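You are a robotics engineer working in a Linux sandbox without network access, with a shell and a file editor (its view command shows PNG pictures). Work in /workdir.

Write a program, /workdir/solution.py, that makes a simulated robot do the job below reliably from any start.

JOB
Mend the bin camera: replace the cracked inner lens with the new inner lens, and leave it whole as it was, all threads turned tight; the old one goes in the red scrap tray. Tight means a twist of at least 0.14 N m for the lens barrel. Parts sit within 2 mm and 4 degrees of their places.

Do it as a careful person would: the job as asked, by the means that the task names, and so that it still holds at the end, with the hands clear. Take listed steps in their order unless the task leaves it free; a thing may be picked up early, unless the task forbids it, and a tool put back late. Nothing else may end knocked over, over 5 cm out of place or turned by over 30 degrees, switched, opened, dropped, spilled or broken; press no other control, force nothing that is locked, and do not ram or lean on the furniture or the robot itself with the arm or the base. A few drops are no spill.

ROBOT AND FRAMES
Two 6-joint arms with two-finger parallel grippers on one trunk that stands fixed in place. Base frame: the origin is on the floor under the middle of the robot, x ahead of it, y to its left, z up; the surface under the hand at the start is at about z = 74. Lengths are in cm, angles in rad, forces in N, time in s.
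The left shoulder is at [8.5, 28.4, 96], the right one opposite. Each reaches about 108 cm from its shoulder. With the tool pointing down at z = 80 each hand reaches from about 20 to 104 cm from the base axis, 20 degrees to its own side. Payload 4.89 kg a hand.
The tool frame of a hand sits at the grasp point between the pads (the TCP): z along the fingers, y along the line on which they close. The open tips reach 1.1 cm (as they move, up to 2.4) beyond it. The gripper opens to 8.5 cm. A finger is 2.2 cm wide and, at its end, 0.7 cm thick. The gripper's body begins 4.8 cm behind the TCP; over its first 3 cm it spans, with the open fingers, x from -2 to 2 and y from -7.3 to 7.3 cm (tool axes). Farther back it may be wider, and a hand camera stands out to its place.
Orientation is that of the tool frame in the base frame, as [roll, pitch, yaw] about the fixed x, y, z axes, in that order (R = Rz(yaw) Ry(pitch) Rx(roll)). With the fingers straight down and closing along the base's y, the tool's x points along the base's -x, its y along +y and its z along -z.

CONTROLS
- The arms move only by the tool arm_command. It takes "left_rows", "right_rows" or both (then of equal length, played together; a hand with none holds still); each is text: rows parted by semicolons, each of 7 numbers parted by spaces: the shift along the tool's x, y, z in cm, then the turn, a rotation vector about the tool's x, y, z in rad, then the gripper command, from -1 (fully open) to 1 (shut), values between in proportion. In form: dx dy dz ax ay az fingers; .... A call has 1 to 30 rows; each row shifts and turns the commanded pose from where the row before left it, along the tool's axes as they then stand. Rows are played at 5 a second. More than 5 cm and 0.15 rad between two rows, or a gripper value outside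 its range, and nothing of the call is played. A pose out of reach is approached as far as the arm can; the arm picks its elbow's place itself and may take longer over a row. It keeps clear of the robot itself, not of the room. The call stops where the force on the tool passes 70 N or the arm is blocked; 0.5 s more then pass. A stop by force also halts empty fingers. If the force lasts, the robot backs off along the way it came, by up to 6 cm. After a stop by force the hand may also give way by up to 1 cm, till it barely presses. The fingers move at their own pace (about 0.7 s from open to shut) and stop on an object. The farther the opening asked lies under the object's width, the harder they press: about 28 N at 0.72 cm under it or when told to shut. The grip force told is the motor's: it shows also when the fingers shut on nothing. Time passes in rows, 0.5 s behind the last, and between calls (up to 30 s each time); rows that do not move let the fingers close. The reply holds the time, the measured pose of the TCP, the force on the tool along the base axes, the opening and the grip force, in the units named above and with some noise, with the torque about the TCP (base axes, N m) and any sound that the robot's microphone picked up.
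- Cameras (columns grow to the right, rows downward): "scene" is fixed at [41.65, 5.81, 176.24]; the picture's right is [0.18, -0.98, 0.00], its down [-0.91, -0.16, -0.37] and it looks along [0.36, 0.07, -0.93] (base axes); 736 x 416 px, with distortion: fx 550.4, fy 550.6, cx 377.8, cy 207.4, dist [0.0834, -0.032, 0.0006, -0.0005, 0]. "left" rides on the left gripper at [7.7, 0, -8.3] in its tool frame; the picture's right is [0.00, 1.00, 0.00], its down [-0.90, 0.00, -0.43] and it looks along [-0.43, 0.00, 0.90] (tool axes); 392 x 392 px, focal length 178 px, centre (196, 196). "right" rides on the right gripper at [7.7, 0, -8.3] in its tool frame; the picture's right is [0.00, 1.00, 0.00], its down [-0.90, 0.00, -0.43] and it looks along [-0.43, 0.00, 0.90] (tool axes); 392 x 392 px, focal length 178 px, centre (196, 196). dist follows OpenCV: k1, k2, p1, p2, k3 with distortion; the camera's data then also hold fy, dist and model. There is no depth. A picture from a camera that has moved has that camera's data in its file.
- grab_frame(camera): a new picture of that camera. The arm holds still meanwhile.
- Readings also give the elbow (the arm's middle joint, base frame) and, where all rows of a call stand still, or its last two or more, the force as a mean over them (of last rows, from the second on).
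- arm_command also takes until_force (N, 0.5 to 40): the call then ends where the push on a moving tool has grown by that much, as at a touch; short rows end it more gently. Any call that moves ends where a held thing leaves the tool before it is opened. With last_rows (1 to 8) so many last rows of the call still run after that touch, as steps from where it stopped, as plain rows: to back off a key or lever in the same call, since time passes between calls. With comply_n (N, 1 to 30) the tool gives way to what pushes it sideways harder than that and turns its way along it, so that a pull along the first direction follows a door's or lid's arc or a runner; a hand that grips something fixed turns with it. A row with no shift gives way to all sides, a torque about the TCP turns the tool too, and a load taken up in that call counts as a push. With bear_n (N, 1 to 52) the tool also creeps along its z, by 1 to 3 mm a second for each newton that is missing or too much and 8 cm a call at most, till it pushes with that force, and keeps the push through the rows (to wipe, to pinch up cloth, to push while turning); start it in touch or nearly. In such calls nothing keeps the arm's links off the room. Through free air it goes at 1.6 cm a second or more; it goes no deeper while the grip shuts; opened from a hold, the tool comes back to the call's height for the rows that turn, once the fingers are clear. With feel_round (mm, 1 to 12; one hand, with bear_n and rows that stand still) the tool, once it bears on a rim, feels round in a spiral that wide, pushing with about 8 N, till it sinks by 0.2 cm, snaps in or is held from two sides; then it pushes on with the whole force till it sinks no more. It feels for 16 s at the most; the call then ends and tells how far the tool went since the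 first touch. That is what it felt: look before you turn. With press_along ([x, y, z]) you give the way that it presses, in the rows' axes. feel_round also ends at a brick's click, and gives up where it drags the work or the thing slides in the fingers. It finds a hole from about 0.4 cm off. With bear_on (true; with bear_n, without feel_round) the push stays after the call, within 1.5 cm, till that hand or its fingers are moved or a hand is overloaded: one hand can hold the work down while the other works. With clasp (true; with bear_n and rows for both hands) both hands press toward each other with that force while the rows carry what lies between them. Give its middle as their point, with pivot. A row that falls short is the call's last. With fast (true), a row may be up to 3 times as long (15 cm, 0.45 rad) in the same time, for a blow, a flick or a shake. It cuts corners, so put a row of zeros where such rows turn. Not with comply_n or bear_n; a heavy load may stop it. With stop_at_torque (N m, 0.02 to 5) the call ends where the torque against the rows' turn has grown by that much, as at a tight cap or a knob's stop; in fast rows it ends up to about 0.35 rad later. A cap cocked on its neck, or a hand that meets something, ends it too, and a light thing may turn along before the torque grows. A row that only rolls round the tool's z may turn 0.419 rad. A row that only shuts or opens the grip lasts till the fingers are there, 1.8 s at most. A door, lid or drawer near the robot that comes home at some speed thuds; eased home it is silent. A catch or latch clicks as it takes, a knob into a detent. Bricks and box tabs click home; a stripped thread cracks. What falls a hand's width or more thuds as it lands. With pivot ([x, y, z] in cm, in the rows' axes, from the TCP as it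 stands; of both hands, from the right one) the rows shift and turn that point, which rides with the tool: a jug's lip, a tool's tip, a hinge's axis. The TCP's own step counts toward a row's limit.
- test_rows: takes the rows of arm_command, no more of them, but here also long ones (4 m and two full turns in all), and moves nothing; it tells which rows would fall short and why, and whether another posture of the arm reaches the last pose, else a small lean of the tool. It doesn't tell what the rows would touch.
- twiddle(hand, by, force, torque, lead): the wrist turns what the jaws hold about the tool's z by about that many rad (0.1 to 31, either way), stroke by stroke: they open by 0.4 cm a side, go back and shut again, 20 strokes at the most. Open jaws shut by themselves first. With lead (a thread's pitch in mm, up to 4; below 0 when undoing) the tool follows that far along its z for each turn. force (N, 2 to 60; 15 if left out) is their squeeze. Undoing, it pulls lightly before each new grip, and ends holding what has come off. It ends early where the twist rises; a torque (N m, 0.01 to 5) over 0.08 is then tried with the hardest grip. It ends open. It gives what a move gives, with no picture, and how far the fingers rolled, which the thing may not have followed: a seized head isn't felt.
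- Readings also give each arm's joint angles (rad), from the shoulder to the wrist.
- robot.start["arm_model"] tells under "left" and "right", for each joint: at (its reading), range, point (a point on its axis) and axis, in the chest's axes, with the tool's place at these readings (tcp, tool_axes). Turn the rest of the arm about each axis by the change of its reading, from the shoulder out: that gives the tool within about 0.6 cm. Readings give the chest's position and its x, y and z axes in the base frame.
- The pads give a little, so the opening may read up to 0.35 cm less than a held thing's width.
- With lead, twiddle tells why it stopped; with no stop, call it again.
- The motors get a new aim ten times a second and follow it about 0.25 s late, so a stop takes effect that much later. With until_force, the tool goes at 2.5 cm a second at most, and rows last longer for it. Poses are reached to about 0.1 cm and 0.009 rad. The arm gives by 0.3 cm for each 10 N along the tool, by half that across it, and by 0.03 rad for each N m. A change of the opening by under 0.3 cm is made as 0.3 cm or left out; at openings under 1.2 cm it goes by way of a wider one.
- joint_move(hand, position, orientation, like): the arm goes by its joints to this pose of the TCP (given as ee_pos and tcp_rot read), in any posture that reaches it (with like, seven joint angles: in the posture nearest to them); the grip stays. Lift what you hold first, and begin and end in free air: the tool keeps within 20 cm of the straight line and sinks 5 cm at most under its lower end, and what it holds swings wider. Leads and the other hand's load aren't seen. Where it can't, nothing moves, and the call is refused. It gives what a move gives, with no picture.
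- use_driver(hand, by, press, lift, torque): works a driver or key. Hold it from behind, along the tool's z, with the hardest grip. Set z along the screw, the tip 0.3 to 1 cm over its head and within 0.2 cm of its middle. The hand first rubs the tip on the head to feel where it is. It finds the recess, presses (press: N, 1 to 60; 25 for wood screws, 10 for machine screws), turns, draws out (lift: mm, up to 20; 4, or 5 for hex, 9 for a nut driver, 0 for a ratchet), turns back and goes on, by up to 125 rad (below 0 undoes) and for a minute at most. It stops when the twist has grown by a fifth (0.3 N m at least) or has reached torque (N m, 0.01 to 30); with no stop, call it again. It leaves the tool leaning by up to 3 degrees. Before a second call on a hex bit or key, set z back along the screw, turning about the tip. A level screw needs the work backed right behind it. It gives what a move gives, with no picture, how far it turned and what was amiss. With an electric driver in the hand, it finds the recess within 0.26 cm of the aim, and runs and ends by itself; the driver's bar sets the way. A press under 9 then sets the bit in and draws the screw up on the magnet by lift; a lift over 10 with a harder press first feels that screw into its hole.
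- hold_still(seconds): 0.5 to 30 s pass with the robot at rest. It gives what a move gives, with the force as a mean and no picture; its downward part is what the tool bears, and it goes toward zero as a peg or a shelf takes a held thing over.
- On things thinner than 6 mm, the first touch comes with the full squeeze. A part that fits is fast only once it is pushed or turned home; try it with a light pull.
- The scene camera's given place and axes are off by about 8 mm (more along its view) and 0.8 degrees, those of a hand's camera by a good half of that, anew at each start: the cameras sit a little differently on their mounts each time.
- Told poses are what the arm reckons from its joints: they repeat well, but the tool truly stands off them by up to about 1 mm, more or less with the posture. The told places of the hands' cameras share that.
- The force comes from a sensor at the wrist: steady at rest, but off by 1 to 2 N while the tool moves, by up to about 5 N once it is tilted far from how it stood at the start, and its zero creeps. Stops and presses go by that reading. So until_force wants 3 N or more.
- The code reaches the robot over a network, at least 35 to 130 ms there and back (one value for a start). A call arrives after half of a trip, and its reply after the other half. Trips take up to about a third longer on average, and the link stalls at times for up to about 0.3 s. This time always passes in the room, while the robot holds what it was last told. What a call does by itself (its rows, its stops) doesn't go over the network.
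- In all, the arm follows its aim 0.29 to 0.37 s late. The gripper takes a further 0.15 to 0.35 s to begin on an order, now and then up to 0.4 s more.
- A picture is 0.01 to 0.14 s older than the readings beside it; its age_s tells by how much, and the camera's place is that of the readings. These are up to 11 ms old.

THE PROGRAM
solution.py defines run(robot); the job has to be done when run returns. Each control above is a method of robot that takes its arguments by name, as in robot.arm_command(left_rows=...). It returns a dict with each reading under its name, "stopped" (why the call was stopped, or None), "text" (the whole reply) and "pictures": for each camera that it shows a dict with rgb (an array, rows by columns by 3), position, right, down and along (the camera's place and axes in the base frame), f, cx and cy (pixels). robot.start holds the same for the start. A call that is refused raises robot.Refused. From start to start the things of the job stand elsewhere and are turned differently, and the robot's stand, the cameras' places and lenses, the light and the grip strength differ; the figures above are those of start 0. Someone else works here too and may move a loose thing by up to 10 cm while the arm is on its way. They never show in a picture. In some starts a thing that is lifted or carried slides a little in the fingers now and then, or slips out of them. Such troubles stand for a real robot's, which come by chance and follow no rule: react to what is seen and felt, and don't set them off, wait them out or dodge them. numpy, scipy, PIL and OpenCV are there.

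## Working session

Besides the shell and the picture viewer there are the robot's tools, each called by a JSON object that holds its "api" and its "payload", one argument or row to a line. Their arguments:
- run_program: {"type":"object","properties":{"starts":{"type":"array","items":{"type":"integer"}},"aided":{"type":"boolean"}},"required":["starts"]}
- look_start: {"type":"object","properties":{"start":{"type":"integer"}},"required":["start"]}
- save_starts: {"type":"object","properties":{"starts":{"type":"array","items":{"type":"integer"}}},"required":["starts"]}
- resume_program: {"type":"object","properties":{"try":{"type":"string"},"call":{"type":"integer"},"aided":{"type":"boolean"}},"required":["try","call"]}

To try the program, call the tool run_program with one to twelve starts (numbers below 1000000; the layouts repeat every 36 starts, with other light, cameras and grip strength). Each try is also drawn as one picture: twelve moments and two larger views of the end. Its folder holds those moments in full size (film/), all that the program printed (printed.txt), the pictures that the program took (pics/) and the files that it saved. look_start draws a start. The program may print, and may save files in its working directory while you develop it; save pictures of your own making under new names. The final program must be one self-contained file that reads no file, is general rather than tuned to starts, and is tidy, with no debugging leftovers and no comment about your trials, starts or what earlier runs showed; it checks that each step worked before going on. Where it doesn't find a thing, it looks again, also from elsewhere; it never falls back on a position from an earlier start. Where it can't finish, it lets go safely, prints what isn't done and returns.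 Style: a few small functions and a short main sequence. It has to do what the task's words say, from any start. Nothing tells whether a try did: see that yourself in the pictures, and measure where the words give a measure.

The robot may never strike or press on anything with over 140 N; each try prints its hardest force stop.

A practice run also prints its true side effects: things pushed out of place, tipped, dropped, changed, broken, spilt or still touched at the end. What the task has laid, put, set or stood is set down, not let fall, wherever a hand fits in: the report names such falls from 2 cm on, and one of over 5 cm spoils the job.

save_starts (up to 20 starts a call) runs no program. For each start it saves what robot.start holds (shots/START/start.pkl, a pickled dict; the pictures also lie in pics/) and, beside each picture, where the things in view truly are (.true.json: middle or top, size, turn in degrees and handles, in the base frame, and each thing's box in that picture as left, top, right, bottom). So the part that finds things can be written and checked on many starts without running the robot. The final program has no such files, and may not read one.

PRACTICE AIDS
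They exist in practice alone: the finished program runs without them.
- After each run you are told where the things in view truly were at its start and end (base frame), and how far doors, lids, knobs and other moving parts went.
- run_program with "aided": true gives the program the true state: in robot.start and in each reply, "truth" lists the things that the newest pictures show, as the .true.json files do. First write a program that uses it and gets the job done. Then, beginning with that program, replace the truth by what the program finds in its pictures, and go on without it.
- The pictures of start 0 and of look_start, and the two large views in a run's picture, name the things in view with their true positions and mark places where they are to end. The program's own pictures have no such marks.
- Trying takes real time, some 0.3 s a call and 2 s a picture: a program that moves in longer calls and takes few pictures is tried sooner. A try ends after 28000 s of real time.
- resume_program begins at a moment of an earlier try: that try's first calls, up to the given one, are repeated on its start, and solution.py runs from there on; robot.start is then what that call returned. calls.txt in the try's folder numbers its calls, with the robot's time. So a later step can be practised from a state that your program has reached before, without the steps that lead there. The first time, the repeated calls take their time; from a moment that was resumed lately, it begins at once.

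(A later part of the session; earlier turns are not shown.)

```bash
cd /workdir && wc -l src/*.py && cat src/a_see.py src/b_move.py
```

```text
  190 src/a_see.py
  121 src/b_move.py
  146 src/c_bench.py
  497 src/d_job.py
  954 total
"""Mend the bin camera: take off the barrel and the rings under it, scrap the cracked
inner lens, build the stack up again on the new one and screw the barrel tight.

Lengths are in cm, angles in rad. A part's axis runs from its foot to its top.
"""
import cv2
import numpy as np
from scipy import ndimage
from scipy.optimize import least_squares
from scipy.spatial.transform import Rotation

UP = np.array([0.0, 0.0, 1.0])
TABLE = 74.0
TABLE_COLOUR = np.array([0.7, 1.0, 1.0], np.float32)

# Round shapes, as circles: (radius, height over the part's middle).
RING = np.array([(1.8, 0.875), (1.8, -0.425), (1.4, -0.875)])
BARREL = np.array([(2.3, 3.35), (2.3, -3.35)])
MOUTH = np.array([(1.48, 3.35)])

# The bin camera and the tray, as boxes: half length, half width, height of the top.
PLATE, HOUSING, SOCKET = (10.5, 4.5, TABLE + 0.5), (8.0, 3.0, TABLE + 4.55), (1.9, 1.9, TABLE + 5.8)
TRAY, TRAY_FLOOR = (6.5, 5.0, TABLE + 3.0), TABLE + 0.4
BARREL_HOME, LENS_HOME = TABLE + 8.0, TABLE + 6.2  # the heights of their middles when fitted
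RING_PITCH, THREAD_PITCH = 1.3, 0.1
TIGHT = 0.22  # N m

GRASP = 2.05  # the TCP over the middle of an upright part
STROKE = 4.8  # the turn of the wrist in one go
LOW_TILT, HIGH_TILT = -0.61, 0.96  # as far as the hand can lean just over the table
SIDEWAYS = (1.2, -1.2, 1.5, -1.5, 0.9, -0.9)  # turns of the wrist at which a lean keeps the arm off the table

# How strongly a pixel shows each colour, and the levels at which to cut out patches.
COLOURS = {
    "red": (lambda r, g, b: np.minimum(r - g, r - 2 * g + b), [0.15]),
    "yellow": (lambda r, g, b: np.minimum(r, g) - b, [0.22]),
    "green": (lambda r, g, b: g - np.maximum(r, b), [0.15]),
    "blue": (lambda r, g, b: b - np.maximum(r, g), [0.15]),
    "black": (lambda r, g, b: np.minimum(0.5 - np.maximum(2 * g - r - 0.1, 0), 0.2), [0.1]),
    "hollow": (lambda r, g, b: 0.3 - np.minimum((r + g + b) / 3, 0.3), [0.5, 0.75, 0.95, 1.15]),
}


class Mishap(Exception):
    """A step did not work out; it may be tried again after a new look."""


class Stuck(Exception):
    """The job cannot be finished."""


# ---------------------------------------------------------------- seeing

class View:
    """A picture, evened out to the table's colour, with its camera."""

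    def __init__(self, picture, mount=np.zeros(6)):
        self.camera, self.mount = picture, mount
        rgb = cv2.GaussianBlur(picture["rgb"].astype(np.float32), (0, 0), 0.8)
        r, g, b = rgb.transpose(2, 0, 1)
        teal = (g > 1.15 * r) & (b > 1.05 * r) & (g > 40)
        tint = np.median(rgb[teal], axis=0) if teal.sum() > 500 else 150 * TABLE_COLOUR
        self.rgb = (rgb / tint * TABLE_COLOUR).astype(np.float32)
        self.bright = self.rgb.max(axis=2)
        r, g, b = self.rgb.transpose(2, 0, 1) / (self.rgb[..., 1] + 1e-3)
        self.table = (r > 0.5) & (r < 0.9) & (abs(b - 1) < 0.11) & (self.bright > 0.35)
        self.paper = (r > 0.92) & (r < 1.25) & (abs(b - 1) < 0.25) & (self.bright > 0.55)

    def frame(self, shift=0.0):
        """The camera's place and axes, set right by the error of its mount."""
        mount = self.mount + shift
        axes = np.array([self.camera[name] for name in ("right", "down", "along")])
        turn = cv2.Rodrigues(mount[3:])[0]
        return self.camera["position"] + mount[:3] @ axes, turn @ axes

    def lens(self):
        cam = self.camera
        focal = np.array([cam["f"], cam.get("fy", cam["f"])])
        return focal, np.array([cam["cx"], cam["cy"]]) - 0.5, cam.get("dist", np.zeros(5))[:2]

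    def project(self, points, shift=0.0):
        (eye, axes), (focal, middle, (k1, k2)) = self.frame(shift), self.lens()
        local = (points - eye) @ axes.T
        flat = local[..., :2] / np.maximum(local[..., 2:], 0.1)
        square = np.minimum((flat ** 2).sum(axis=-1, keepdims=True), 1.0)
        return flat * (1 + k1 * square + k2 * square ** 2) * focal + middle

    def at_height(self, pixels, height):
        """The points at that height which these pixels show."""
        (eye, axes), (focal, middle, (k1, k2)) = self.frame(), self.lens()
        flat = (pixels - middle) / focal
        square = (flat ** 2).sum(axis=-1, keepdims=True)
        rays = flat / (1 + k1 * square + k2 * square ** 2) @ axes[:2] + axes[2]
        return eye + rays * (height - eye[2]) / np.minimum(rays[..., 2:], -0.05)

    def sample(self, image, pixels, outside=0.0):
        spots = np.moveaxis(pixels[..., ::-1], -1, 0)
        return ndimage.map_coordinates(image.astype(np.float32), spots, order=1, cval=outside)

    def strength(self, colour):
        return COLOURS[colour][0](*self.rgb.transpose(2, 0, 1))

    def patches(self, colour, height, hidden=None):
        """(place, size, hull) of each patch of a colour, taken to lie at that height."""
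        share = self.strength(colour) / (self.bright + 0.15)
        if hidden is not None:
            cv2.fillConvexPoly(share, cv2.convexHull(self.project(hidden).astype(np.int32)), 0)
        eye, axes = self.frame()
        for level in COLOURS[colour][1]:
            mask = ndimage.binary_opening(share > level, np.ones((2, 2))).astype(np.uint8)
            for contour in cv2.findContours(mask, cv2.RETR_LIST, cv2.CHAIN_APPROX_SIMPLE)[0]:
                if cv2.contourArea(contour, oriented=True) < -12:
                    middle, sides, _ = cv2.minAreaRect(contour)
                    place = self.at_height(np.array(middle), height)
                    size = (max(sides) + 1) * ((place - eye) @ axes[2]) / self.camera["f"]
                    yield place, size, cv2.convexHull(contour)[:, 0].astype(float)

    def around(self, mask, hull):
        """The share of a patch's surroundings that lies in the mask."""
        points, normals = round_hull(hull)
        return self.sample(mask, points + 4 * normals).mean()

    def edges(self, colour, hull):
        """Points along a patch's hull where its colour really ends, to a part of a pixel."""
        points, normals = round_hull(hull)
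        steps = np.arange(-3.0, 4.1, 0.25)
        rays = points[:, None] + steps[:, None] * normals[:, None]
        profile = self.sample(self.strength(colour), rays, np.nan)
        drop = np.nan_to_num(profile[:, :-4] - profile[:, 4:])
        peak = drop.max(axis=1)
        weight = np.maximum(drop - 0.6 * peak[:, None], 0) + 1e-9
        points = points + normals * (weight @ steps[2:-2] / weight.sum(axis=1) + 0.5)[:, None]
        return points[peak > 0.25 * np.percentile(peak, 75)]


def round_hull(hull, count=64):
    """Evenly spaced points round a convex outline, with their outward normals."""
    loop = np.vstack([hull, hull[:1]])
    length = np.r_[0, np.cumsum(np.linalg.norm(np.diff(loop, axis=0), axis=1))]
    marks = np.linspace(0, length[-1], count, endpoint=False)
    points = np.column_stack([np.interp(marks, length, loop[:, i]) for i in (0, 1)])
    along = np.roll(points, -2, axis=0) - np.roll(points, 2, axis=0)
    return points, along[:, ::-1] * (1, -1) / (np.linalg.norm(along, axis=1, keepdims=True) + 1e-9)


def across(axis):
    """Two directions at right angles to an axis and to each other."""
    first = np.cross(axis, (0.6, 0.0, 0.8) if abs(axis[2]) < 0.3 else (1.0, 0.0, 0.0))
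    first /= np.linalg.norm(first)
    return np.array([first, np.cross(axis, first)])


def solid(shape, centre, axis):
    """Points on the circles of a round shape."""
    angles = np.linspace(0, 2 * np.pi, 48, endpoint=False)
    circle = np.column_stack([np.cos(angles), np.sin(angles)]) @ across(axis)
    return np.vstack([centre + radius * circle + height * axis for radius, height in shape])


def beyond(points, cloud):
    """How far each point lies outside the convex outline of a cloud of points."""
    corners = cloud[cv2.convexHull(cloud.astype(np.float32), returnPoints=False)[:, 0]]
    normals = (np.roll(corners, -1, axis=0) - corners)[:, ::-1] * (1, -1)
    normals /= np.linalg.norm(normals, axis=1, keepdims=True) + 1e-12
    return (points @ normals.T - (corners * normals).sum(axis=1)).max(axis=1)


def fit(sightings, shape, centre, axis, rise=0.0, lean=0.0, mount=0.0):
    """Lay a shape's outline on the edges seen in some views.

    Its place on the level is free; rise, lean and mount tell how unsure its height, its
    axis and the camera's mount are. Gives the miss in pixels, centre, axis and mount error.
    """
    slack = np.r_[5.0, 5.0, rise, lean, lean, mount * np.repeat([0.4, 0.01], 3)]
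    free = np.flatnonzero(slack)

    def unpack(values):
        change = np.zeros(11)
        change[free] = values * slack[free]
        leaned = axis + change[3:5] @ across(axis)
        return centre + change[:3], leaned / np.linalg.norm(leaned), change[5:]

    def misses(values):
        place, leaned, shift = unpack(values)
        points = solid(shape, place, leaned)
        return np.concatenate([beyond(edges, view.project(points, shift)) for view, edges in sightings])

    best = least_squares(lambda values: np.r_[misses(values), values], np.zeros(len(free)),
                         loss="soft_l1", f_scale=0.5, x_scale="jac", max_nfev=40).x
    return (np.minimum(abs(misses(best)), 3.0).mean(), *unpack(best))


# ---------------------------------------------------------------- moving

def attitude(yaw, tilt=0.0):
    """The tool's axes: fingers down, turned by yaw, the camera's side raised by tilt."""
    return Rotation.from_euler("ZY", [yaw, np.pi + tilt]).as_matrix()


def wrap(angle):
    return (angle + np.pi) % (2 * np.pi) - np.pi


class Hand:
    """One arm. Its pose is told as x, y, z, yaw, tilt."""

    def __init__(self, robot, side):
        self.robot, self.side, self.reply = robot, side, robot.start
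        self.root = np.array(robot.start["arm_model"][side]["point"][0][:2])
        self.opening, self.mount, self.calibrated = 8.5, np.zeros(6), False
        self.at = self.measured(0.0)
        self.aim = self.pos, self.rot

    def read(self, name):
        return np.array(self.reply[f"{self.side}_{name}"], float)

    @property
    def pos(self):
        return self.read("ee_pos")

    @property
    def rot(self):
        return Rotation.from_euler("xyz", self.read("tcp_rot")).as_matrix()

    def measured(self, near_yaw):
        rot = self.rot
        yaw = near_yaw + wrap(np.arctan2(-rot[0, 1], rot[1, 1]) - near_yaw)
        return np.r_[self.pos, yaw, np.arctan2(rot[2, 0], -rot[2, 2])]

    def bearing(self, place):
        """The yaw at which the wrist is in the middle of its range over this place."""
        return np.arctan2(*(place[:2] - self.root)[::-1])

    def ceiling(self, place, yaw=0.0, tilt=0.0):
        """How high the tool gets over this place; 0 if it is out of reach."""
        along = attitude(yaw, tilt)[:, 2]
        wrist = place[:2] - 24.2 * along[:2] - self.root
        lean = np.arctan2(along[:2] @ wrist / np.linalg.norm(wrist), -along[2])
        span = np.sqrt(max(wrist @ wrist - 13.4 ** 2, 0)) - 10 * np.cos(lean)
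        if not 20 < span < 81.4:
            return 0.0
        return 96 + np.sqrt(81.4 ** 2 - span ** 2) + 10 * np.sin(lean) + 24.2 * along[2]

    def reaches(self, place):
        return self.ceiling(place) > TABLE + 13

    def nearest(self, place):
        """This place, or the nearest one at its height that the downward tool reaches."""
        inward = np.r_[self.root - place[:2], 0.0] / 200
        return next((place + n * inward for n in range(120) if self.ceiling(place + n * inward) > place[2]), place)

    def look(self):
        return View(self.robot.grab_frame(camera=self.side)["pictures"][self.side], self.mount)

    def play(self, path, **options):
        rows = []
        for pose in path:
            (pos, rot), self.aim = self.aim, (pose[:3], attitude(*pose[3:]))
            turn = Rotation.from_matrix(rot.T @ self.aim[1]).as_rotvec()
            rows.append([*rot.T @ (pose[:3] - pos), *turn, 1 - self.opening / 4.25])
        text = ";".join(" ".join(f"{value:.6f}" for value in row) for row in rows)
        self.reply = self.robot.arm_command(**{f"{self.side}_rows": text}, **options)
        return self.reply["stopped"]

    def move(self, pos=None, z=None, yaw=None, tilt=None, step=3.0, turn=0.12, rest=0, **options):
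        """Go straight to a pose; what is left out stays. Gives the reason for a stop."""
        start, goal = self.at, self.at.copy()
        for index, value in ((slice(3), pos), (2, z), (3, yaw), (4, tilt)):
            if value is not None:
                goal[index] = value
        change = goal - start
        count = int(max(np.linalg.norm(change[:3]) / step, np.linalg.norm(change[3:]) / turn)) + 1
        path = list(np.linspace(start, goal, count + 1)) + [goal] * rest
        for first in range(0, len(path), 30):
            stop = self.play(path[first:first + 30], **options)
            if stop:
                weighted = change * (1, 1, 1, 100, 100)
                done = (self.measured(start[3] + change[3] / 2) - start) @ weighted
                self.at = start + change * np.clip(done / (change @ weighted + 1e-9), 0, 1)
                self.aim = self.at[:3], attitude(*self.at[3:])
                return stop
        self.at = goal
        return None

    def fly(self, **goal):
        """A move through free air, after which the commanded pose is checked against the arm's."""
        stop = self.move(**goal)
        if stop:
            raise Mishap(stop)
        pos, rot = self.aim
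        gain = 1.0 if np.linalg.norm(self.pos - pos) > 0.3 else 0.6
        turn = np.clip(Rotation.from_matrix(rot.T @ self.rot).as_rotvec(), -0.05, 0.05)
        self.aim = (pos + gain * np.clip(self.pos - pos, -1.5, 1.5),
                    rot @ Rotation.from_rotvec(0.4 * turn).as_matrix())

    def grip(self, opening):
        """Open or shut the fingers; gives the width that they stop at."""
        self.opening = opening
        self.play([self.at, self.at])
        return float(self.read("grip_width"))

    def hull(self):
        """Points that bound the hand, in the tool's axes."""
        half = max(self.opening, 4.6) / 2
        corners = [(x, y, z) for z, xs, ys in (
            (2.3, (-1.1, 1.1), (half, half + 0.8)), (0.0, (-1.4, 1.4), (half + 2.2,)),
            (-1.5, (-2, 2), (half + 4.0,)), (-4.8, (-3, 0, 3), (2, 4, 7.3)),
            (-6.0, (-5.5, 4.5), (0, 2.5)), (-6.5, (7, 8.6, 10.2), (1.5,)),
            (-12.0, (-5, 0, 5), (0, 4.5)), (-18.0, (-5, 5), (0, 4.5)), (-24.0, (-7, 7), (0, 7)),
        ) for x in xs for y in ys]
        return np.vstack([corners, np.multiply(corners, (1, -1, 1))])
```

```bash
cd /workdir && cat src/c_bench.py
```

```text
# ---------------------------------------------------------------- the bench

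class Part:
    """A round loose part, and where it was last seen."""

    def __init__(self, name, colour, shape=RING):
        self.name, self.colour, self.shape = name, colour, shape
        self.radius, self.half = shape[0]
        self.centre, self.axis = None, UP
        self.known = True  # whether the way it lies is known
        self.fitted = False  # whether it is in its place on the camera
        self.hold = None  # its centre and axis in the tool's axes, while it is held

    @property
    def upright(self):
        return self.known and self.axis[2] > 0.999

    @property
    def looks(self):
        """The colour and shape to look for; a standing barrel is best told by its mouth."""
        if self.shape is BARREL and self.upright:
            return "red" if self.fitted else "hollow", MOUTH
        return self.colour, self.shape

    def drop(self, axis):
        """How far it reaches below its centre with its axis lying so."""
        return -solid(self.shape, np.zeros(3), axis)[:, 2].min()


def box_gap(points, centre, yaw, half):
    """How far points on the level lie outside a box."""
    turn = np.array([[np.cos(yaw), -np.sin(yaw)], [np.sin(yaw), np.cos(yaw)]])
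    return np.linalg.norm(np.maximum(abs((points - centre[:2]) @ turn) - half[:2], 0), axis=-1)


def box_points(centre, yaw, half, height, count=9):
    """Points round the edge of a box at that height."""
    side = np.linspace(-1, 1, count)
    unit = np.array([p for s in side for p in ((s, -1), (s, 1), (-1, s), (1, s))]) * half[:2]
    turn = np.array([[np.cos(yaw), np.sin(yaw)], [-np.sin(yaw), np.cos(yaw)]])
    return np.column_stack([centre[:2] + unit @ turn, np.full(len(unit), height)])


class Bench:
    """What stands where: the camera, the tray, the parts, and where the table is bare."""

    CELLS = np.moveaxis(np.mgrid[25:130, -80:81], 0, -1).astype(float)

    def __init__(self, parts):
        self.parts = parts
        self.body = self.tray = None  # each a centre and a yaw
        self.bare = np.zeros(self.CELLS.shape[:2], bool)
        self.depth = None

    def note(self, view):
        """Add the bare table in a view to the map, and work out how deep the rest is."""
        spots = np.dstack([self.CELLS, np.full(self.bare.shape, TABLE)])
        seen = view.sample(view.table, view.project(spots)) > 0.99
        distance = np.linalg.norm(view.frame()[0] - spots[seen].mean(axis=0)) if seen.any() else 0
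        self.bare |= ndimage.minimum_filter(seen, 1 + 2 * int(distance / 45))
        clear = self.bare.copy()
        for centre, yaw, size in self.boxes():
            clear |= box_gap(self.CELLS, centre, yaw, size) < (3 if size[0] > 5 else 0.7)
        labels = ndimage.label(~clear)[0]
        clear |= np.bincount(labels.ravel())[labels] < 28
        self.depth = ndimage.distance_transform_edt(~clear) - ndimage.distance_transform_edt(clear)

    def boxes(self, without=None):
        found = [(*self.body, size) for size in (PLATE, HOUSING, SOCKET) if self.body]
        if self.tray:
            found.append((*self.tray, TRAY))
        for part in self.parts:
            if part is not without and part.centre is not None and part.hold is None:
                reach = part.radius if part.upright else np.hypot(part.radius, part.half)
                found.append((part.centre, 0, (reach, reach, part.centre[2] + part.drop(-part.axis))))
        return found

    def unknown(self, points):
        """How deep points lie in the ground that was never seen bare."""
        cells = np.moveaxis(points - self.CELLS[0, 0], -1, 0)
        return ndimage.map_coordinates(self.depth, cells, order=1, mode="nearest")

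    def height(self, points, margin, without=None):
        """The height of what stands at these points or within the margin of them."""
        top = TABLE + np.clip(3 * (self.unknown(points) + margin), 0, 27)
        for centre, yaw, size in self.boxes(without):
            top = np.where(box_gap(points, centre, yaw, size) < margin, np.maximum(top, size[2]), top)
        return top

    def support(self, place):
        """The height of the flat top under a place."""
        tops = [size[2] for size in (PLATE, HOUSING) if box_gap(place[:2], *self.body, size) == 0]
        if self.tray and box_gap(place[:2], *self.tray, TRAY) == 0:
            tops.append(TRAY_FLOOR)
        return max(tops, default=TABLE)

    def headroom(self, hull, place, yaw, tilt=0.0, margin=1.5, without=None):
        """The least height of the tool over this place at which the hull clears everything."""
        points = hull @ attitude(yaw, tilt).T
        return np.max(self.height(place[:2] + points[:, :2], margin, without) - points[:, 2])

    def squeeze(self, hull, place, yaw, tilt=0.0, without=None):
        """How badly the hull fits in at this pose; 0 if there is room all round."""
        return sum(weight * np.clip(self.headroom(hull, place, yaw, tilt, margin, without) - place[2], 0, 3)
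                   for margin, weight in ((0.1, 9), (0.8, 3), (2.0, 1), (3.5, 0.3)))

    def spot(self, hands, part, room):
        """A bare place in front of the camera that these hands reach, with room all round."""
        gap = -self.depth
        for centre, yaw, size in self.boxes(part):
            gap = np.minimum(gap, box_gap(self.CELLS, centre, yaw, size))
        cost = np.linalg.norm(self.CELLS - self.body[0] + (12, 0), axis=-1) + 6 * np.maximum(room - gap, 0)
        for index in np.argsort(cost, axis=None):
            cell = self.CELLS.reshape(-1, 2)[index]
            if all(hand.ceiling(cell) > TABLE + 28 for hand in hands):
                return cell
        raise Stuck("there is no room to put a part down")


def find_body(views):
    """The bin camera's centre and yaw: a red mouth over a dark box on the bare table."""
    best, found = 1.2, None
    for view in views:
        dark = ~view.table & (view.bright < 0.8)
        for place, size, hull in view.patches("red", BARREL_HOME + MOUTH[0, 1]):
            for yaw in np.arange(0, np.pi, 0.04) if 1.5 < size < 4.2 else ():
                top = [box_points(place, yaw, (6.5, 1.5), HOUSING[2]), box_points(place, yaw, (9.7, 3.7), PLATE[2])]
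                rim = [box_points(place, yaw, np.add(PLATE, gap), TABLE) for gap in (1.0, 2.5)]
                score = (view.sample(dark, view.project(np.vstack(top))).mean()
                         + view.sample(view.table, view.project(np.vstack(rim))).mean())
                if score > best:
                    best, found = score, (place[:2], yaw)
    return found


def find_tray(view):
    """The red tray's centre and yaw, if it is seen whole."""
    for _, size, hull in view.patches("red", TRAY[2]):
        if 10 < size < 20:
            rim = view.at_height(hull, TRAY[2])[:, :2].astype(np.float32)
            centre, sides, turn = cv2.minAreaRect(rim)
            if 11 < max(sides) < 17 and 8.5 < min(sides) < 14:
                return np.array(centre), np.radians(turn + 90 * (sides[1] > sides[0]))
    return None
```

```bash
cd /workdir && cat src/d_job.py
```

```text
# ---------------------------------------------------------------- the job

class Job:
    """One hand works at a time, while the other waits at its side."""

    def __init__(self, robot):
        self.robot = robot
        self.hands = [Hand(robot, "left"), Hand(robot, "right")]
        self.hand = self.main = self.hands[0]
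        self.barrel = Part("lens barrel", "black", BARREL)
        self.old, self.new = Part("cracked lens", "blue"), Part("new lens", "blue")
        self.rings = [Part("iris ring", "yellow"), Part("outer lens", "green"), Part("light filter", "red")]
        self.bench = Bench([self.barrel, self.old, self.new, *self.rings])

    # Getting about

    def nearer(self, place):
        return min(self.hands, key=lambda hand: np.linalg.norm(hand.root - place[:2]))

    def use(self, place, wanted=None):
        """Work on with the wanted hand if it reaches the place, else with the nearer one."""
        wanted = wanted or self.main
        chosen = wanted if wanted.reaches(place) else self.nearer(place)
        self.park([hand for hand in self.hands if hand is not chosen])
        self.hand = chosen
        return chosen

    def park(self, hands):
        for self.hand in hands:
            place = np.r_[self.hand.root + (39, 6 * np.sign(self.hand.root[1])), TABLE + 31]
            if np.linalg.norm(self.hand.at[:3] - place) > 1:
                self.travel(place, 0.0)

    def travel(self, place, yaw, tilt=0.0, load=None):
        """Go up, across and down to a place, or to as near over it as is clear."""
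        hand = self.hand
        hull = np.vstack([hand.hull(), solid(load.shape, *load.hold)]) if load else hand.hull()
        way = np.linspace(hand.at, (*place, yaw, tilt), 30)
        needs = [self.bench.headroom(hull, pose, *pose[3:]) + (4.0 if load is self.barrel else 1.5) for pose in way]
        far = np.linalg.norm(way[-1, :2] - way[0, :2]) > 5
        high = max(*needs, place[2], (TABLE + 7.5 + hull[:, 2].max()) * far)
        start, end = (min(high, hand.ceiling(pose, *pose[3:])) for pose in way[[0, -1]])
        if start > hand.at[2] + 0.1:
            hand.fly(z=start, step=1.5)
        hand.fly(pos=(*place[:2], max(end, place[2])), yaw=yaw, tilt=tilt)
        if max(place[2], needs[-1]) < end - 0.1:
            hand.fly(z=max(place[2], needs[-1]))

    # Finding things

    def look(self, place=None, turn=0.0):
        """A picture by the working hand, from where it is or from over a place."""
        if place is not None:
            self.travel(self.hand.nearest(place), self.hand.bearing(place) + turn)
        view = self.hand.look()
        self.bench.note(view)
        return view

    def views(self, near=None):
        """Pictures from more and more places, for finding what is missing."""
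        lookouts = [np.array([x, y]) for x in (75.0, 50.0) for y in (0.0, 30.0, -30.0)]
        for place in [near, None, *lookouts][near is None:]:
            if place is None:
                self.park(self.hands)
                yield View(self.robot.grab_frame(camera="scene")["pictures"]["scene"])
            else:
                self.use(place)
                yield from (self.look(np.r_[place[:2], TABLE + 22], turn) for turn in (0.0, 2.1, -2.1))

    def sight(self, view, part, within=15.0):
        """Where the patch that is most likely the part puts it, and its outline; or None."""
        (colour, shape), bench = part.looks, self.bench
        middle = part.centre + shape[:, 1].mean() * part.axis
        small, large = 2 * shape[0, 0], np.hypot(2 * shape[0, 0], np.ptp(shape[:, 1]))
        body = np.vstack([box_points(*bench.body, np.add(size, 0.3), size[2]) for size in (PLATE, HOUSING)])
        twins = [other.centre for other in bench.parts
                 if other is not part and other.colour == colour and other.centre is not None]
        best = within, None
        for place, size, hull in view.patches(colour, middle[2], body if colour == "black" else None):
            away = np.linalg.norm(place - middle)
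            if not 0.7 * small < size < (1.3 if part.known else 2.0) * large:
                continue
            if away > 1 and any(beyond(view.project(twin[None]), hull)[0] < 0 for twin in twins):
                continue
            if away > 2 and (view.around(view.paper, hull) > 0.6 or bench.unknown(place[None, :2])[0] > 5
                             or part is not self.old and bench.support(place) == TRAY_FLOOR):
                continue
            cost = away + 2 * abs(size - np.clip(size, small, large))
            if cost < best[0]:
                best = cost, (place - middle + part.centre, (view, view.edges(colour, hull)))
        return best[1]

    def recheck(self, part):
        """Look at a part that should lie as it did; gives how far it was from its known place."""
        seen = self.sight(self.look(), part)
        if seen:
            miss, centre, _, _ = fit([seen[1]], part.looks[1], seen[0], part.axis)
            if miss < 1.1:
                away, part.centre = np.linalg.norm(centre - part.centre), centre
                return away
        part.known = False
        return np.inf

    def circle(self, part, heights):
        """The part's outlines as seen from all round."""
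        sightings = []
        self.hand.grip(8.5)
        for turn, height in zip((0.0, 2.1, -2.1, 0.0), heights):
            seen = self.sight(self.look(part.centre + height * UP, turn), part)
            if seen:
                part.centre = seen[0]
                sightings.append(seen[1])
        if len(sightings) < 2:
            part.known = False
            raise Mishap(f"the {part.name} is not to be seen")
        return sightings

    def calibrate(self, part):
        """Find how the hand's camera sits on its mount, from a part that stands upright."""
        self.hand.mount = np.zeros(6)
        sightings = self.circle(part, np.array([8.0, 3.0, 3.0, 0.0]) + GRASP)
        miss, centre, _, mount = fit(sightings, part.looks[1], part.centre, UP, mount=1.0)
        if miss > 0.9:
            raise Mishap(f"the views of the {part.name} do not agree")
        part.centre, self.hand.mount, self.hand.calibrated = centre, mount, True

    def study(self, part):
        """Find a part that has strayed, and tell how it lies."""
        part.known = part.fitted = False
        part.centre = np.r_[part.centre[:2], TABLE + part.radius]
        seen = first(self.sight(view, part, 200.0) for view in self.views(part.centre))
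        if not seen:
            raise Stuck(f"the {part.name} is nowhere to be seen")
        part.centre = seen[0]
        unsure = not self.use(part.centre).calibrated
        sightings = self.circle(part, np.array([10.0, 6.0, 6.0, 4.0]) + 2 * part.half)
        tries = []
        for axis in (UP, -UP, *(np.array([np.cos(a), np.sin(a), 0]) for a in np.arange(6) * np.pi / 3)):
            miss, centre, axis, _ = fit(sightings, part.shape, part.centre, axis, 3.0, 0.4, unsure)
            gap = centre[2] - part.drop(axis) - self.bench.support(centre)
            tries.append((miss + 0.5 * min(abs(gap), 0.6), miss, gap, centre, axis))
        _, miss, gap, centre, axis = min(tries, key=lambda entry: entry[0])
        if miss > 1.5:
            raise Mishap(f"the views of the {part.name} do not agree")
        if abs(axis[2]) > 0.985 and abs(gap) < 0.25:
            axis, centre[2] = UP * np.sign(axis[2]), self.bench.support(centre) + part.half
        part.centre, part.axis, part.known = centre, axis, True

    def survey(self):
        """Find the camera, the tray and the new lens."""
        bench = self.bench
        views = [View(picture) for picture in self.robot.start["pictures"].values()]
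        for view in views:
            bench.note(view)
        bench.body = find_body(views) or first(find_body([view]) for view in self.views())
        if not bench.body:
            raise Stuck("the bin camera is nowhere to be seen")
        self.main = self.nearer(bench.body[0])
        self.use(bench.body[0])
        views.insert(0, self.look(np.r_[bench.body[0] - (8, 0), TABLE + 26]))
        bench.body = find_body(views[:1]) or bench.body
        for part in (self.old, *self.rings, self.barrel):
            part.centre, part.known, part.fitted = self.home(part), True, True
        bench.tray = first(map(find_tray, views))
        self.new.centre = np.r_[bench.body[0], TABLE + self.new.half]
        seen = first(self.sight(view, self.new, 200.0) for view in views)
        if seen:
            self.new.centre = seen[0]
        else:
            self.study(self.new)
        self.use(bench.body[0])
        self.calibrate(self.barrel)
        self.set_axis(self.barrel.centre[:2])

    def set_axis(self, place):
        """Take this place for the axis of the camera's socket and of all that is fitted on it."""
        self.bench.body = place, self.bench.body[1]
        for part in self.bench.parts:
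            if part.fitted:
                part.centre = self.home(part)

    def home(self, part):
        """Where a part's centre belongs."""
        level = self.rings.index(part) + 1 if part in self.rings else 0
        return np.r_[self.bench.body[0], BARREL_HOME if part is self.barrel else LENS_HOME + level * RING_PITCH]

    # Handling

    def roomiest(self, poses, part=None):
        """Of some (place, yaw, tilt, dislike), the pose in reach that leaves the hand most room."""
        hand, hull = self.hand, self.hand.hull()
        poses = [pose for pose in poses if hand.ceiling(*pose[:3]) > pose[0][2] + 7
                 and abs(pose[1] - hand.bearing(pose[0])) < 2.9]
        if not poses:
            raise Stuck("a part lies out of reach")
        return min(poses, key=lambda pose: self.bench.squeeze(hull, *pose[:3], part) + pose[3])[:3]

    def grasp(self, part):
        """The place, yaw and tilt at which to take a part, if may be so that it can be stood up."""
        bearing, lying = self.hand.bearing(part.centre), abs(part.axis[2]) < 0.7
        ways = [(turn, 0.0, 0.03 * abs(turn) + 2 * (part.axis[2] < 0.7)) for turn in np.linspace(-2.8, 2.8, 29)]
        ways += [(turn, np.sign(abs(turn) - 1) * tilt, 3 + tilt)
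                 for turn in (-2.8, -2.4, -0.5, 0.0, 0.5, 2.4, 2.8) for tilt in (0.15, 0.3, 0.45, 0.6)]
        if lying:
            toward = np.arctan2(-part.axis[1], -part.axis[0]) - bearing
            ways += [(wrap(toward), 0.0, 0.0), (wrap(toward + np.pi), 0.0, 1.0)]
        elif part.axis[2] < 0:
            ways += [(turn, LOW_TILT, 0.0) for turn in SIDEWAYS]
        point = part.centre + 1.8 * part.axis * (lying and part is self.barrel)
        floor = part.centre[2] - part.drop(part.axis)
        poses = []
        for turn, tilt, dislike in ways:
            depth = 1.1 if tilt or lying and part is self.barrel else 1.7 if lying else GRASP
            place = point - depth * attitude(bearing + turn, tilt)[:, 2]
            place[2] = max(place[2], floor + 2.8)
            poses.append((place, bearing + turn, tilt, dislike))
        return self.roomiest(poses, part)

    def approach(self, part, wanted):
        """Bring a hand's open fingers round a part, following it if it is moved."""
        for _ in range(6):
            if not part.known:
                self.study(part)
            hand = self.use(part.centre, wanted)
            if part.upright and not hand.calibrated:
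                self.calibrate(part)
                if part.fitted:
                    self.set_axis((part.centre[:2] + self.bench.body[0]) / 2)
            hand.grip(2 * part.radius + 2.8)
            place, yaw, tilt = self.grasp(part)
            offset = place - part.centre
            self.travel(hand.nearest(place + 4 * UP), yaw)
            if self.recheck(part) > 1.0:
                continue
            self.travel(part.centre + offset + 3 * UP, yaw, tilt)
            if hand.move(pos=part.centre + offset, step=0.5, until_force=5):
                part.known = False
            elif tilt or not part.upright or self.recheck(part) < 0.8:
                return hand.fly(pos=part.centre + offset)
            hand.fly(z=hand.at[2] + 5)
        raise Mishap(f"the {part.name} could not be got between the fingers")

    def close_on(self, part):
        """Shut the fingers and note how the part sits in them."""
        hand, square = self.hand, part.upright and not self.hand.at[4]
        width = hand.grip(0.0)
        if width < 1.2 or square and (abs(width - 2 * part.radius) > 0.4 or self.recheck(part) > 1.0):
            part.known = False
            raise Mishap(f"the fingers missed the {part.name}")
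        part.hold, part.fitted = (hand.rot.T @ (part.centre - hand.pos), hand.rot.T @ part.axis), False

    def unmoved(self, part, within):
        """Whether the held part still sits in the fingers as it was taken."""
        self.check_grip(part)
        part.centre = self.hand.pos + self.hand.rot @ part.hold[0]
        return self.recheck(part) < within

    def check_grip(self, part):
        if self.hand.read("grip_width") < 1.2:
            raise Mishap(f"the {part.name} slipped out")

    def let_go(self, part):
        hand = self.hand
        part.centre, part.axis, part.hold = hand.pos + hand.rot @ part.hold[0], hand.rot @ part.hold[1], None
        hand.grip(2 * part.radius + 2.0)

    def put_down(self, part, place, tilt=0.0):
        """Set the held part down there by touch, with the hand at that tilt."""
        hand, support = self.hand, self.bench.support(place)
        poses = []
        for turn in SIDEWAYS if tilt or not part.upright else (0.0, *SIDEWAYS):
            offset, axis = (attitude(hand.bearing(place) + turn, tilt) @ vector for vector in part.hold)
            goal = np.r_[place, support + part.drop(axis)] - offset
            poses.append((goal, hand.bearing(place) + turn, tilt, 0.01 * len(poses)))
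        goal, yaw, _ = self.roomiest(poses)
        self.travel(goal + 1.5 * UP, yaw, 0.0, part)
        if tilt:
            self.travel(goal + 1.5 * UP, yaw, tilt, part)
        touched = hand.move(z=goal[2] - 0.6, step=0.2, until_force=3)
        self.check_grip(part)
        self.let_go(part)
        part.known = bool(part.upright and not tilt and touched and abs(hand.pos[2] - goal[2]) < 1.0)
        if part.known:
            part.centre[2], part.axis = support + part.half, UP
            self.recheck(part)
        hand.fly(z=hand.at[2] + 2 * part.half + 2)
        if tilt:
            hand.fly(tilt=0.0)

    def fetch(self, part, wanted, upright=True):
        """Get a part into the wanted hand, standing it up and handing it over by way of the table."""
        for _ in range(8):
            self.approach(part, wanted)
            self.close_on(part)
            tilt, (x, y, z) = self.hand.at[4], part.hold[1]
            if self.hand is wanted and not tilt and (part.upright or not upright):
                return
            if upright and not part.upright and abs(y) < 0.35 and -0.7 < np.arctan2(x, -z) < 2.7:
                tilt = np.clip(np.arctan2(x, -z), LOW_TILT, HIGH_TILT + 0.35 * (part is self.barrel and not tilt))
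            room = 7 if part.upright and not tilt else 15
            self.put_down(part, self.bench.spot([self.hand, wanted], part, room), tilt)
        raise Stuck(f"the {part.name} cannot be stood upright")

    def set_aside(self, part):
        if part.hold is None:
            self.fetch(part, self.main)
        self.put_down(part, self.bench.spot([self.main], part, 7))

    def lower_on(self, part, goal, yaw):
        """Lower the held part over the camera till it bears at the goal, feeling round if it does not."""
        hand, place = self.hand, goal - attitude(yaw) @ part.hold[0]
        self.travel(place + 1.2 * UP, yaw, 0.0, part)
        if not self.unmoved(part, 0.15):
            raise Mishap(f"the {part.name} has slid in the fingers")
        place[:2] = goal[:2] - (part.centre - hand.pos)[:2]
        clear, step = (6.7, 0.25) if part is self.barrel else (0.9, 0.1)
        for dx, dy in ((0, 0), (1, 0), (-1, 0), (0, 1), (0, -1), (2, 0), (-2, 0)):
            aim = place + attitude(yaw) @ (0.1 * dx, 0.1 * dy, 0)
            hand.fly(pos=(*aim[:2], hand.at[2]))
            hand.fly(z=aim[2] + clear, step=0.5)
            if hand.move(z=aim[2] - 0.5, step=step, until_force=4) and hand.pos[2] < aim[2] + 0.17:
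                return self.check_grip(part)
            hand.fly(z=aim[2] + clear + 0.4, step=0.5)
        raise Mishap(f"the {part.name} does not go into its place")

    # The steps

    def unscrew(self):
        barrel, home = self.barrel, self.home(self.barrel)
        hand = self.use(home)
        start, end = hand.bearing(home) + np.array([-STROKE, STROKE]) / 2
        hand.grip(7.4)
        self.travel(barrel.centre + (GRASP + 4) * UP, start)
        if hand.move(pos=(*home[:2], barrel.centre[2] + GRASP), step=0.5, until_force=5):
            raise Mishap("something is in the way round the barrel")
        for stroke in range(10):
            if abs(hand.grip(0.0) - 2 * barrel.radius) > 0.4:
                raise Mishap("the fingers missed the barrel")
            hand.move(yaw=end, turn=0.4 if stroke else 0.12, stop_at_torque=0.25 if stroke else 0.5)
            z = hand.at[2]
            if stroke >= 4 and not hand.move(z=z + 0.5, step=0.1, until_force=5):
                barrel.hold, barrel.fitted = (GRASP * UP, -UP), False
                return self.lift_barrel()
            hand.move(z=z)
            hand.grip(5.6)
            hand.fly(yaw=start, turn=0.4)
            hand.fly(pos=(*home[:2], min(z + THREAD_PITCH * STROKE / (2 * np.pi), home[2] + GRASP + 0.45)))
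        raise Stuck("the barrel does not come off")

    def lift_barrel(self):
        """Lift the barrel clear, and put it back if it has slid down in the fingers."""
        hand, low = self.hand, self.hand.at[2]
        hand.fly(z=min(low + 7.5, hand.ceiling(hand.at)), step=1.0)
        if not self.unmoved(self.barrel, 0.6):
            hand.move(z=low - 0.8, step=0.25, until_force=4)
            self.let_go(self.barrel)
            raise Mishap("the barrel has slid in the fingers")

    def take_off_barrel(self):
        if self.barrel.fitted:
            self.unscrew()
        self.set_aside(self.barrel)

    def scrap(self):
        """Lay the cracked lens in the tray."""
        bench, lens = self.bench, self.old
        bench.tray = bench.tray or first(map(find_tray, self.views()))
        if not bench.tray:
            raise Stuck("the scrap tray is nowhere to be seen")
        self.fetch(lens, self.main if self.main.reaches(bench.tray[0]) else self.nearer(bench.tray[0]), False)
        for _ in range(4):
            before = bench.tray[0]
            self.travel(self.hand.nearest(np.r_[before, TABLE + 14]), self.hand.bearing(before), 0.0, lens)
            bench.tray = find_tray(self.look())
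            if not bench.tray or not self.hand.reaches(bench.tray[0]):
                raise Mishap("the scrap tray has been moved")
            if np.linalg.norm(bench.tray[0] - before) < 2:
                break
        self.put_down(lens, bench.tray[0])
        view = self.look(np.r_[bench.tray[0], TABLE + 14])
        bench.tray, seen = find_tray(view), self.sight(view, lens)
        if not (bench.tray and seen and box_gap(seen[0][:2], *bench.tray, np.add(TRAY, -1.5)) == 0):
            lens.known = False
            raise Mishap("the cracked lens is not in the tray")

    def seat(self, ring):
        self.fetch(ring, self.main)
        home = self.home(ring)
        self.lower_on(ring, home, self.main.bearing(home))
        self.let_go(ring)
        ring.centre, ring.axis = home, UP
        ring.known = ring.fitted = self.recheck(ring) < 0.2
        if not ring.fitted:
            raise Mishap(f"the {ring.name} is not in its seat")

    def screw_on(self):
        barrel, home, hand = self.barrel, self.home(self.barrel), self.main
        start, end = hand.bearing(home) + np.array([STROKE, -STROKE]) / 2
        self.fetch(barrel, hand)
        self.lift_barrel()
        self.lower_on(barrel, home + 0.5 * UP, start)
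        self.let_go(barrel)
        barrel.centre, barrel.axis, barrel.fitted = home + 0.4 * UP, UP, True
        for _ in range(9):
            idle = hand.read("moment")[2]
            hand.grip(0.0)
            hand.move(z=hand.at[2] - 0.08)
            if hand.move(yaw=end, turn=0.2, stop_at_torque=0.1):
                break
            hand.grip(5.6)
            hand.fly(yaw=start, turn=0.4)
            hand.fly(pos=(*home[:2], hand.at[2]))
        for _ in range(12):
            if hand.read("moment")[2] - idle > TIGHT:
                break
            hand.move(yaw=hand.at[3] - 0.05, rest=2)
        twist = hand.read("moment")[2] - idle
        hand.grip(7.0)
        barrel.centre = home
        if twist < TIGHT or self.recheck(barrel) > 0.3:
            raise Mishap("the barrel is not home and tight")

    def build(self):
        """Fit what is missing of the stack, from the bottom up, and then the barrel."""
        if self.barrel.fitted:
            self.take_off_barrel()
        for ring in (self.new, *self.rings):
            if not ring.fitted:
                self.seat(ring)
        self.screw_on()

    # When things go wrong

    def free_hand(self):
        """Set down what is still held; note as lost what is not."""
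        hand = self.hand
        for part in self.bench.parts:
            if part.hold is not None:
                part.known = False
                if hand.grip(0.0) > 1.2:
                    self.put_down(part, self.bench.spot([hand], part, 7), hand.at[4])
                else:
                    self.let_go(part)
        hand.grip(max(hand.opening, 6.5))
        hand.fly(z=min(hand.at[2] + 5, max(hand.ceiling(hand.at, *hand.at[3:]), hand.at[2])))

    def check_stack(self):
        """See what is on the camera, from the top down."""
        for part in (self.barrel, *self.rings[::-1], self.old, self.new):
            home = self.home(part)
            dropped_over = part is self.barrel and np.linalg.norm((part.centre - home)[:2]) < 2
            if part.fitted or dropped_over:
                part.centre, part.axis, part.known, part.fitted = home + 0.3 * UP * dropped_over, UP, True, True
                self.use(home)
                self.travel(home + (GRASP + 3) * UP, self.hand.bearing(home))
                if self.recheck(part) < (0.8 if dropped_over else 0.3):
                    return
                part.known = part.fitted = False

    def persist(self, step, *parts):
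        """Do a step; after a mishap, set things straight and try it again."""
        trouble = None
        for _ in range(8):
            try:
                if trouble:
                    self.free_hand()
                    self.check_stack()
                return step(*parts)
            except Mishap as mishap:
                trouble = mishap
        raise Stuck(str(trouble))

    def withdraw(self):
        self.free_hand()
        self.park(self.hands)


def first(found):
    return next(filter(None, found), None)


def run(robot):
    job = Job(robot)
    try:
        job.persist(job.survey)
        job.persist(job.take_off_barrel)
        job.main.calibrated = False
        for ring in reversed(job.rings):
            job.persist(job.set_aside, ring)
        job.persist(job.scrap)
        job.persist(job.build)
        print("The new lens is fitted, the barrel is tight and the cracked lens is in the tray.")
    except (Stuck, robot.Refused) as reason:
        print(f"Not finished: {reason}.")
    job.persist(job.withdraw)
```

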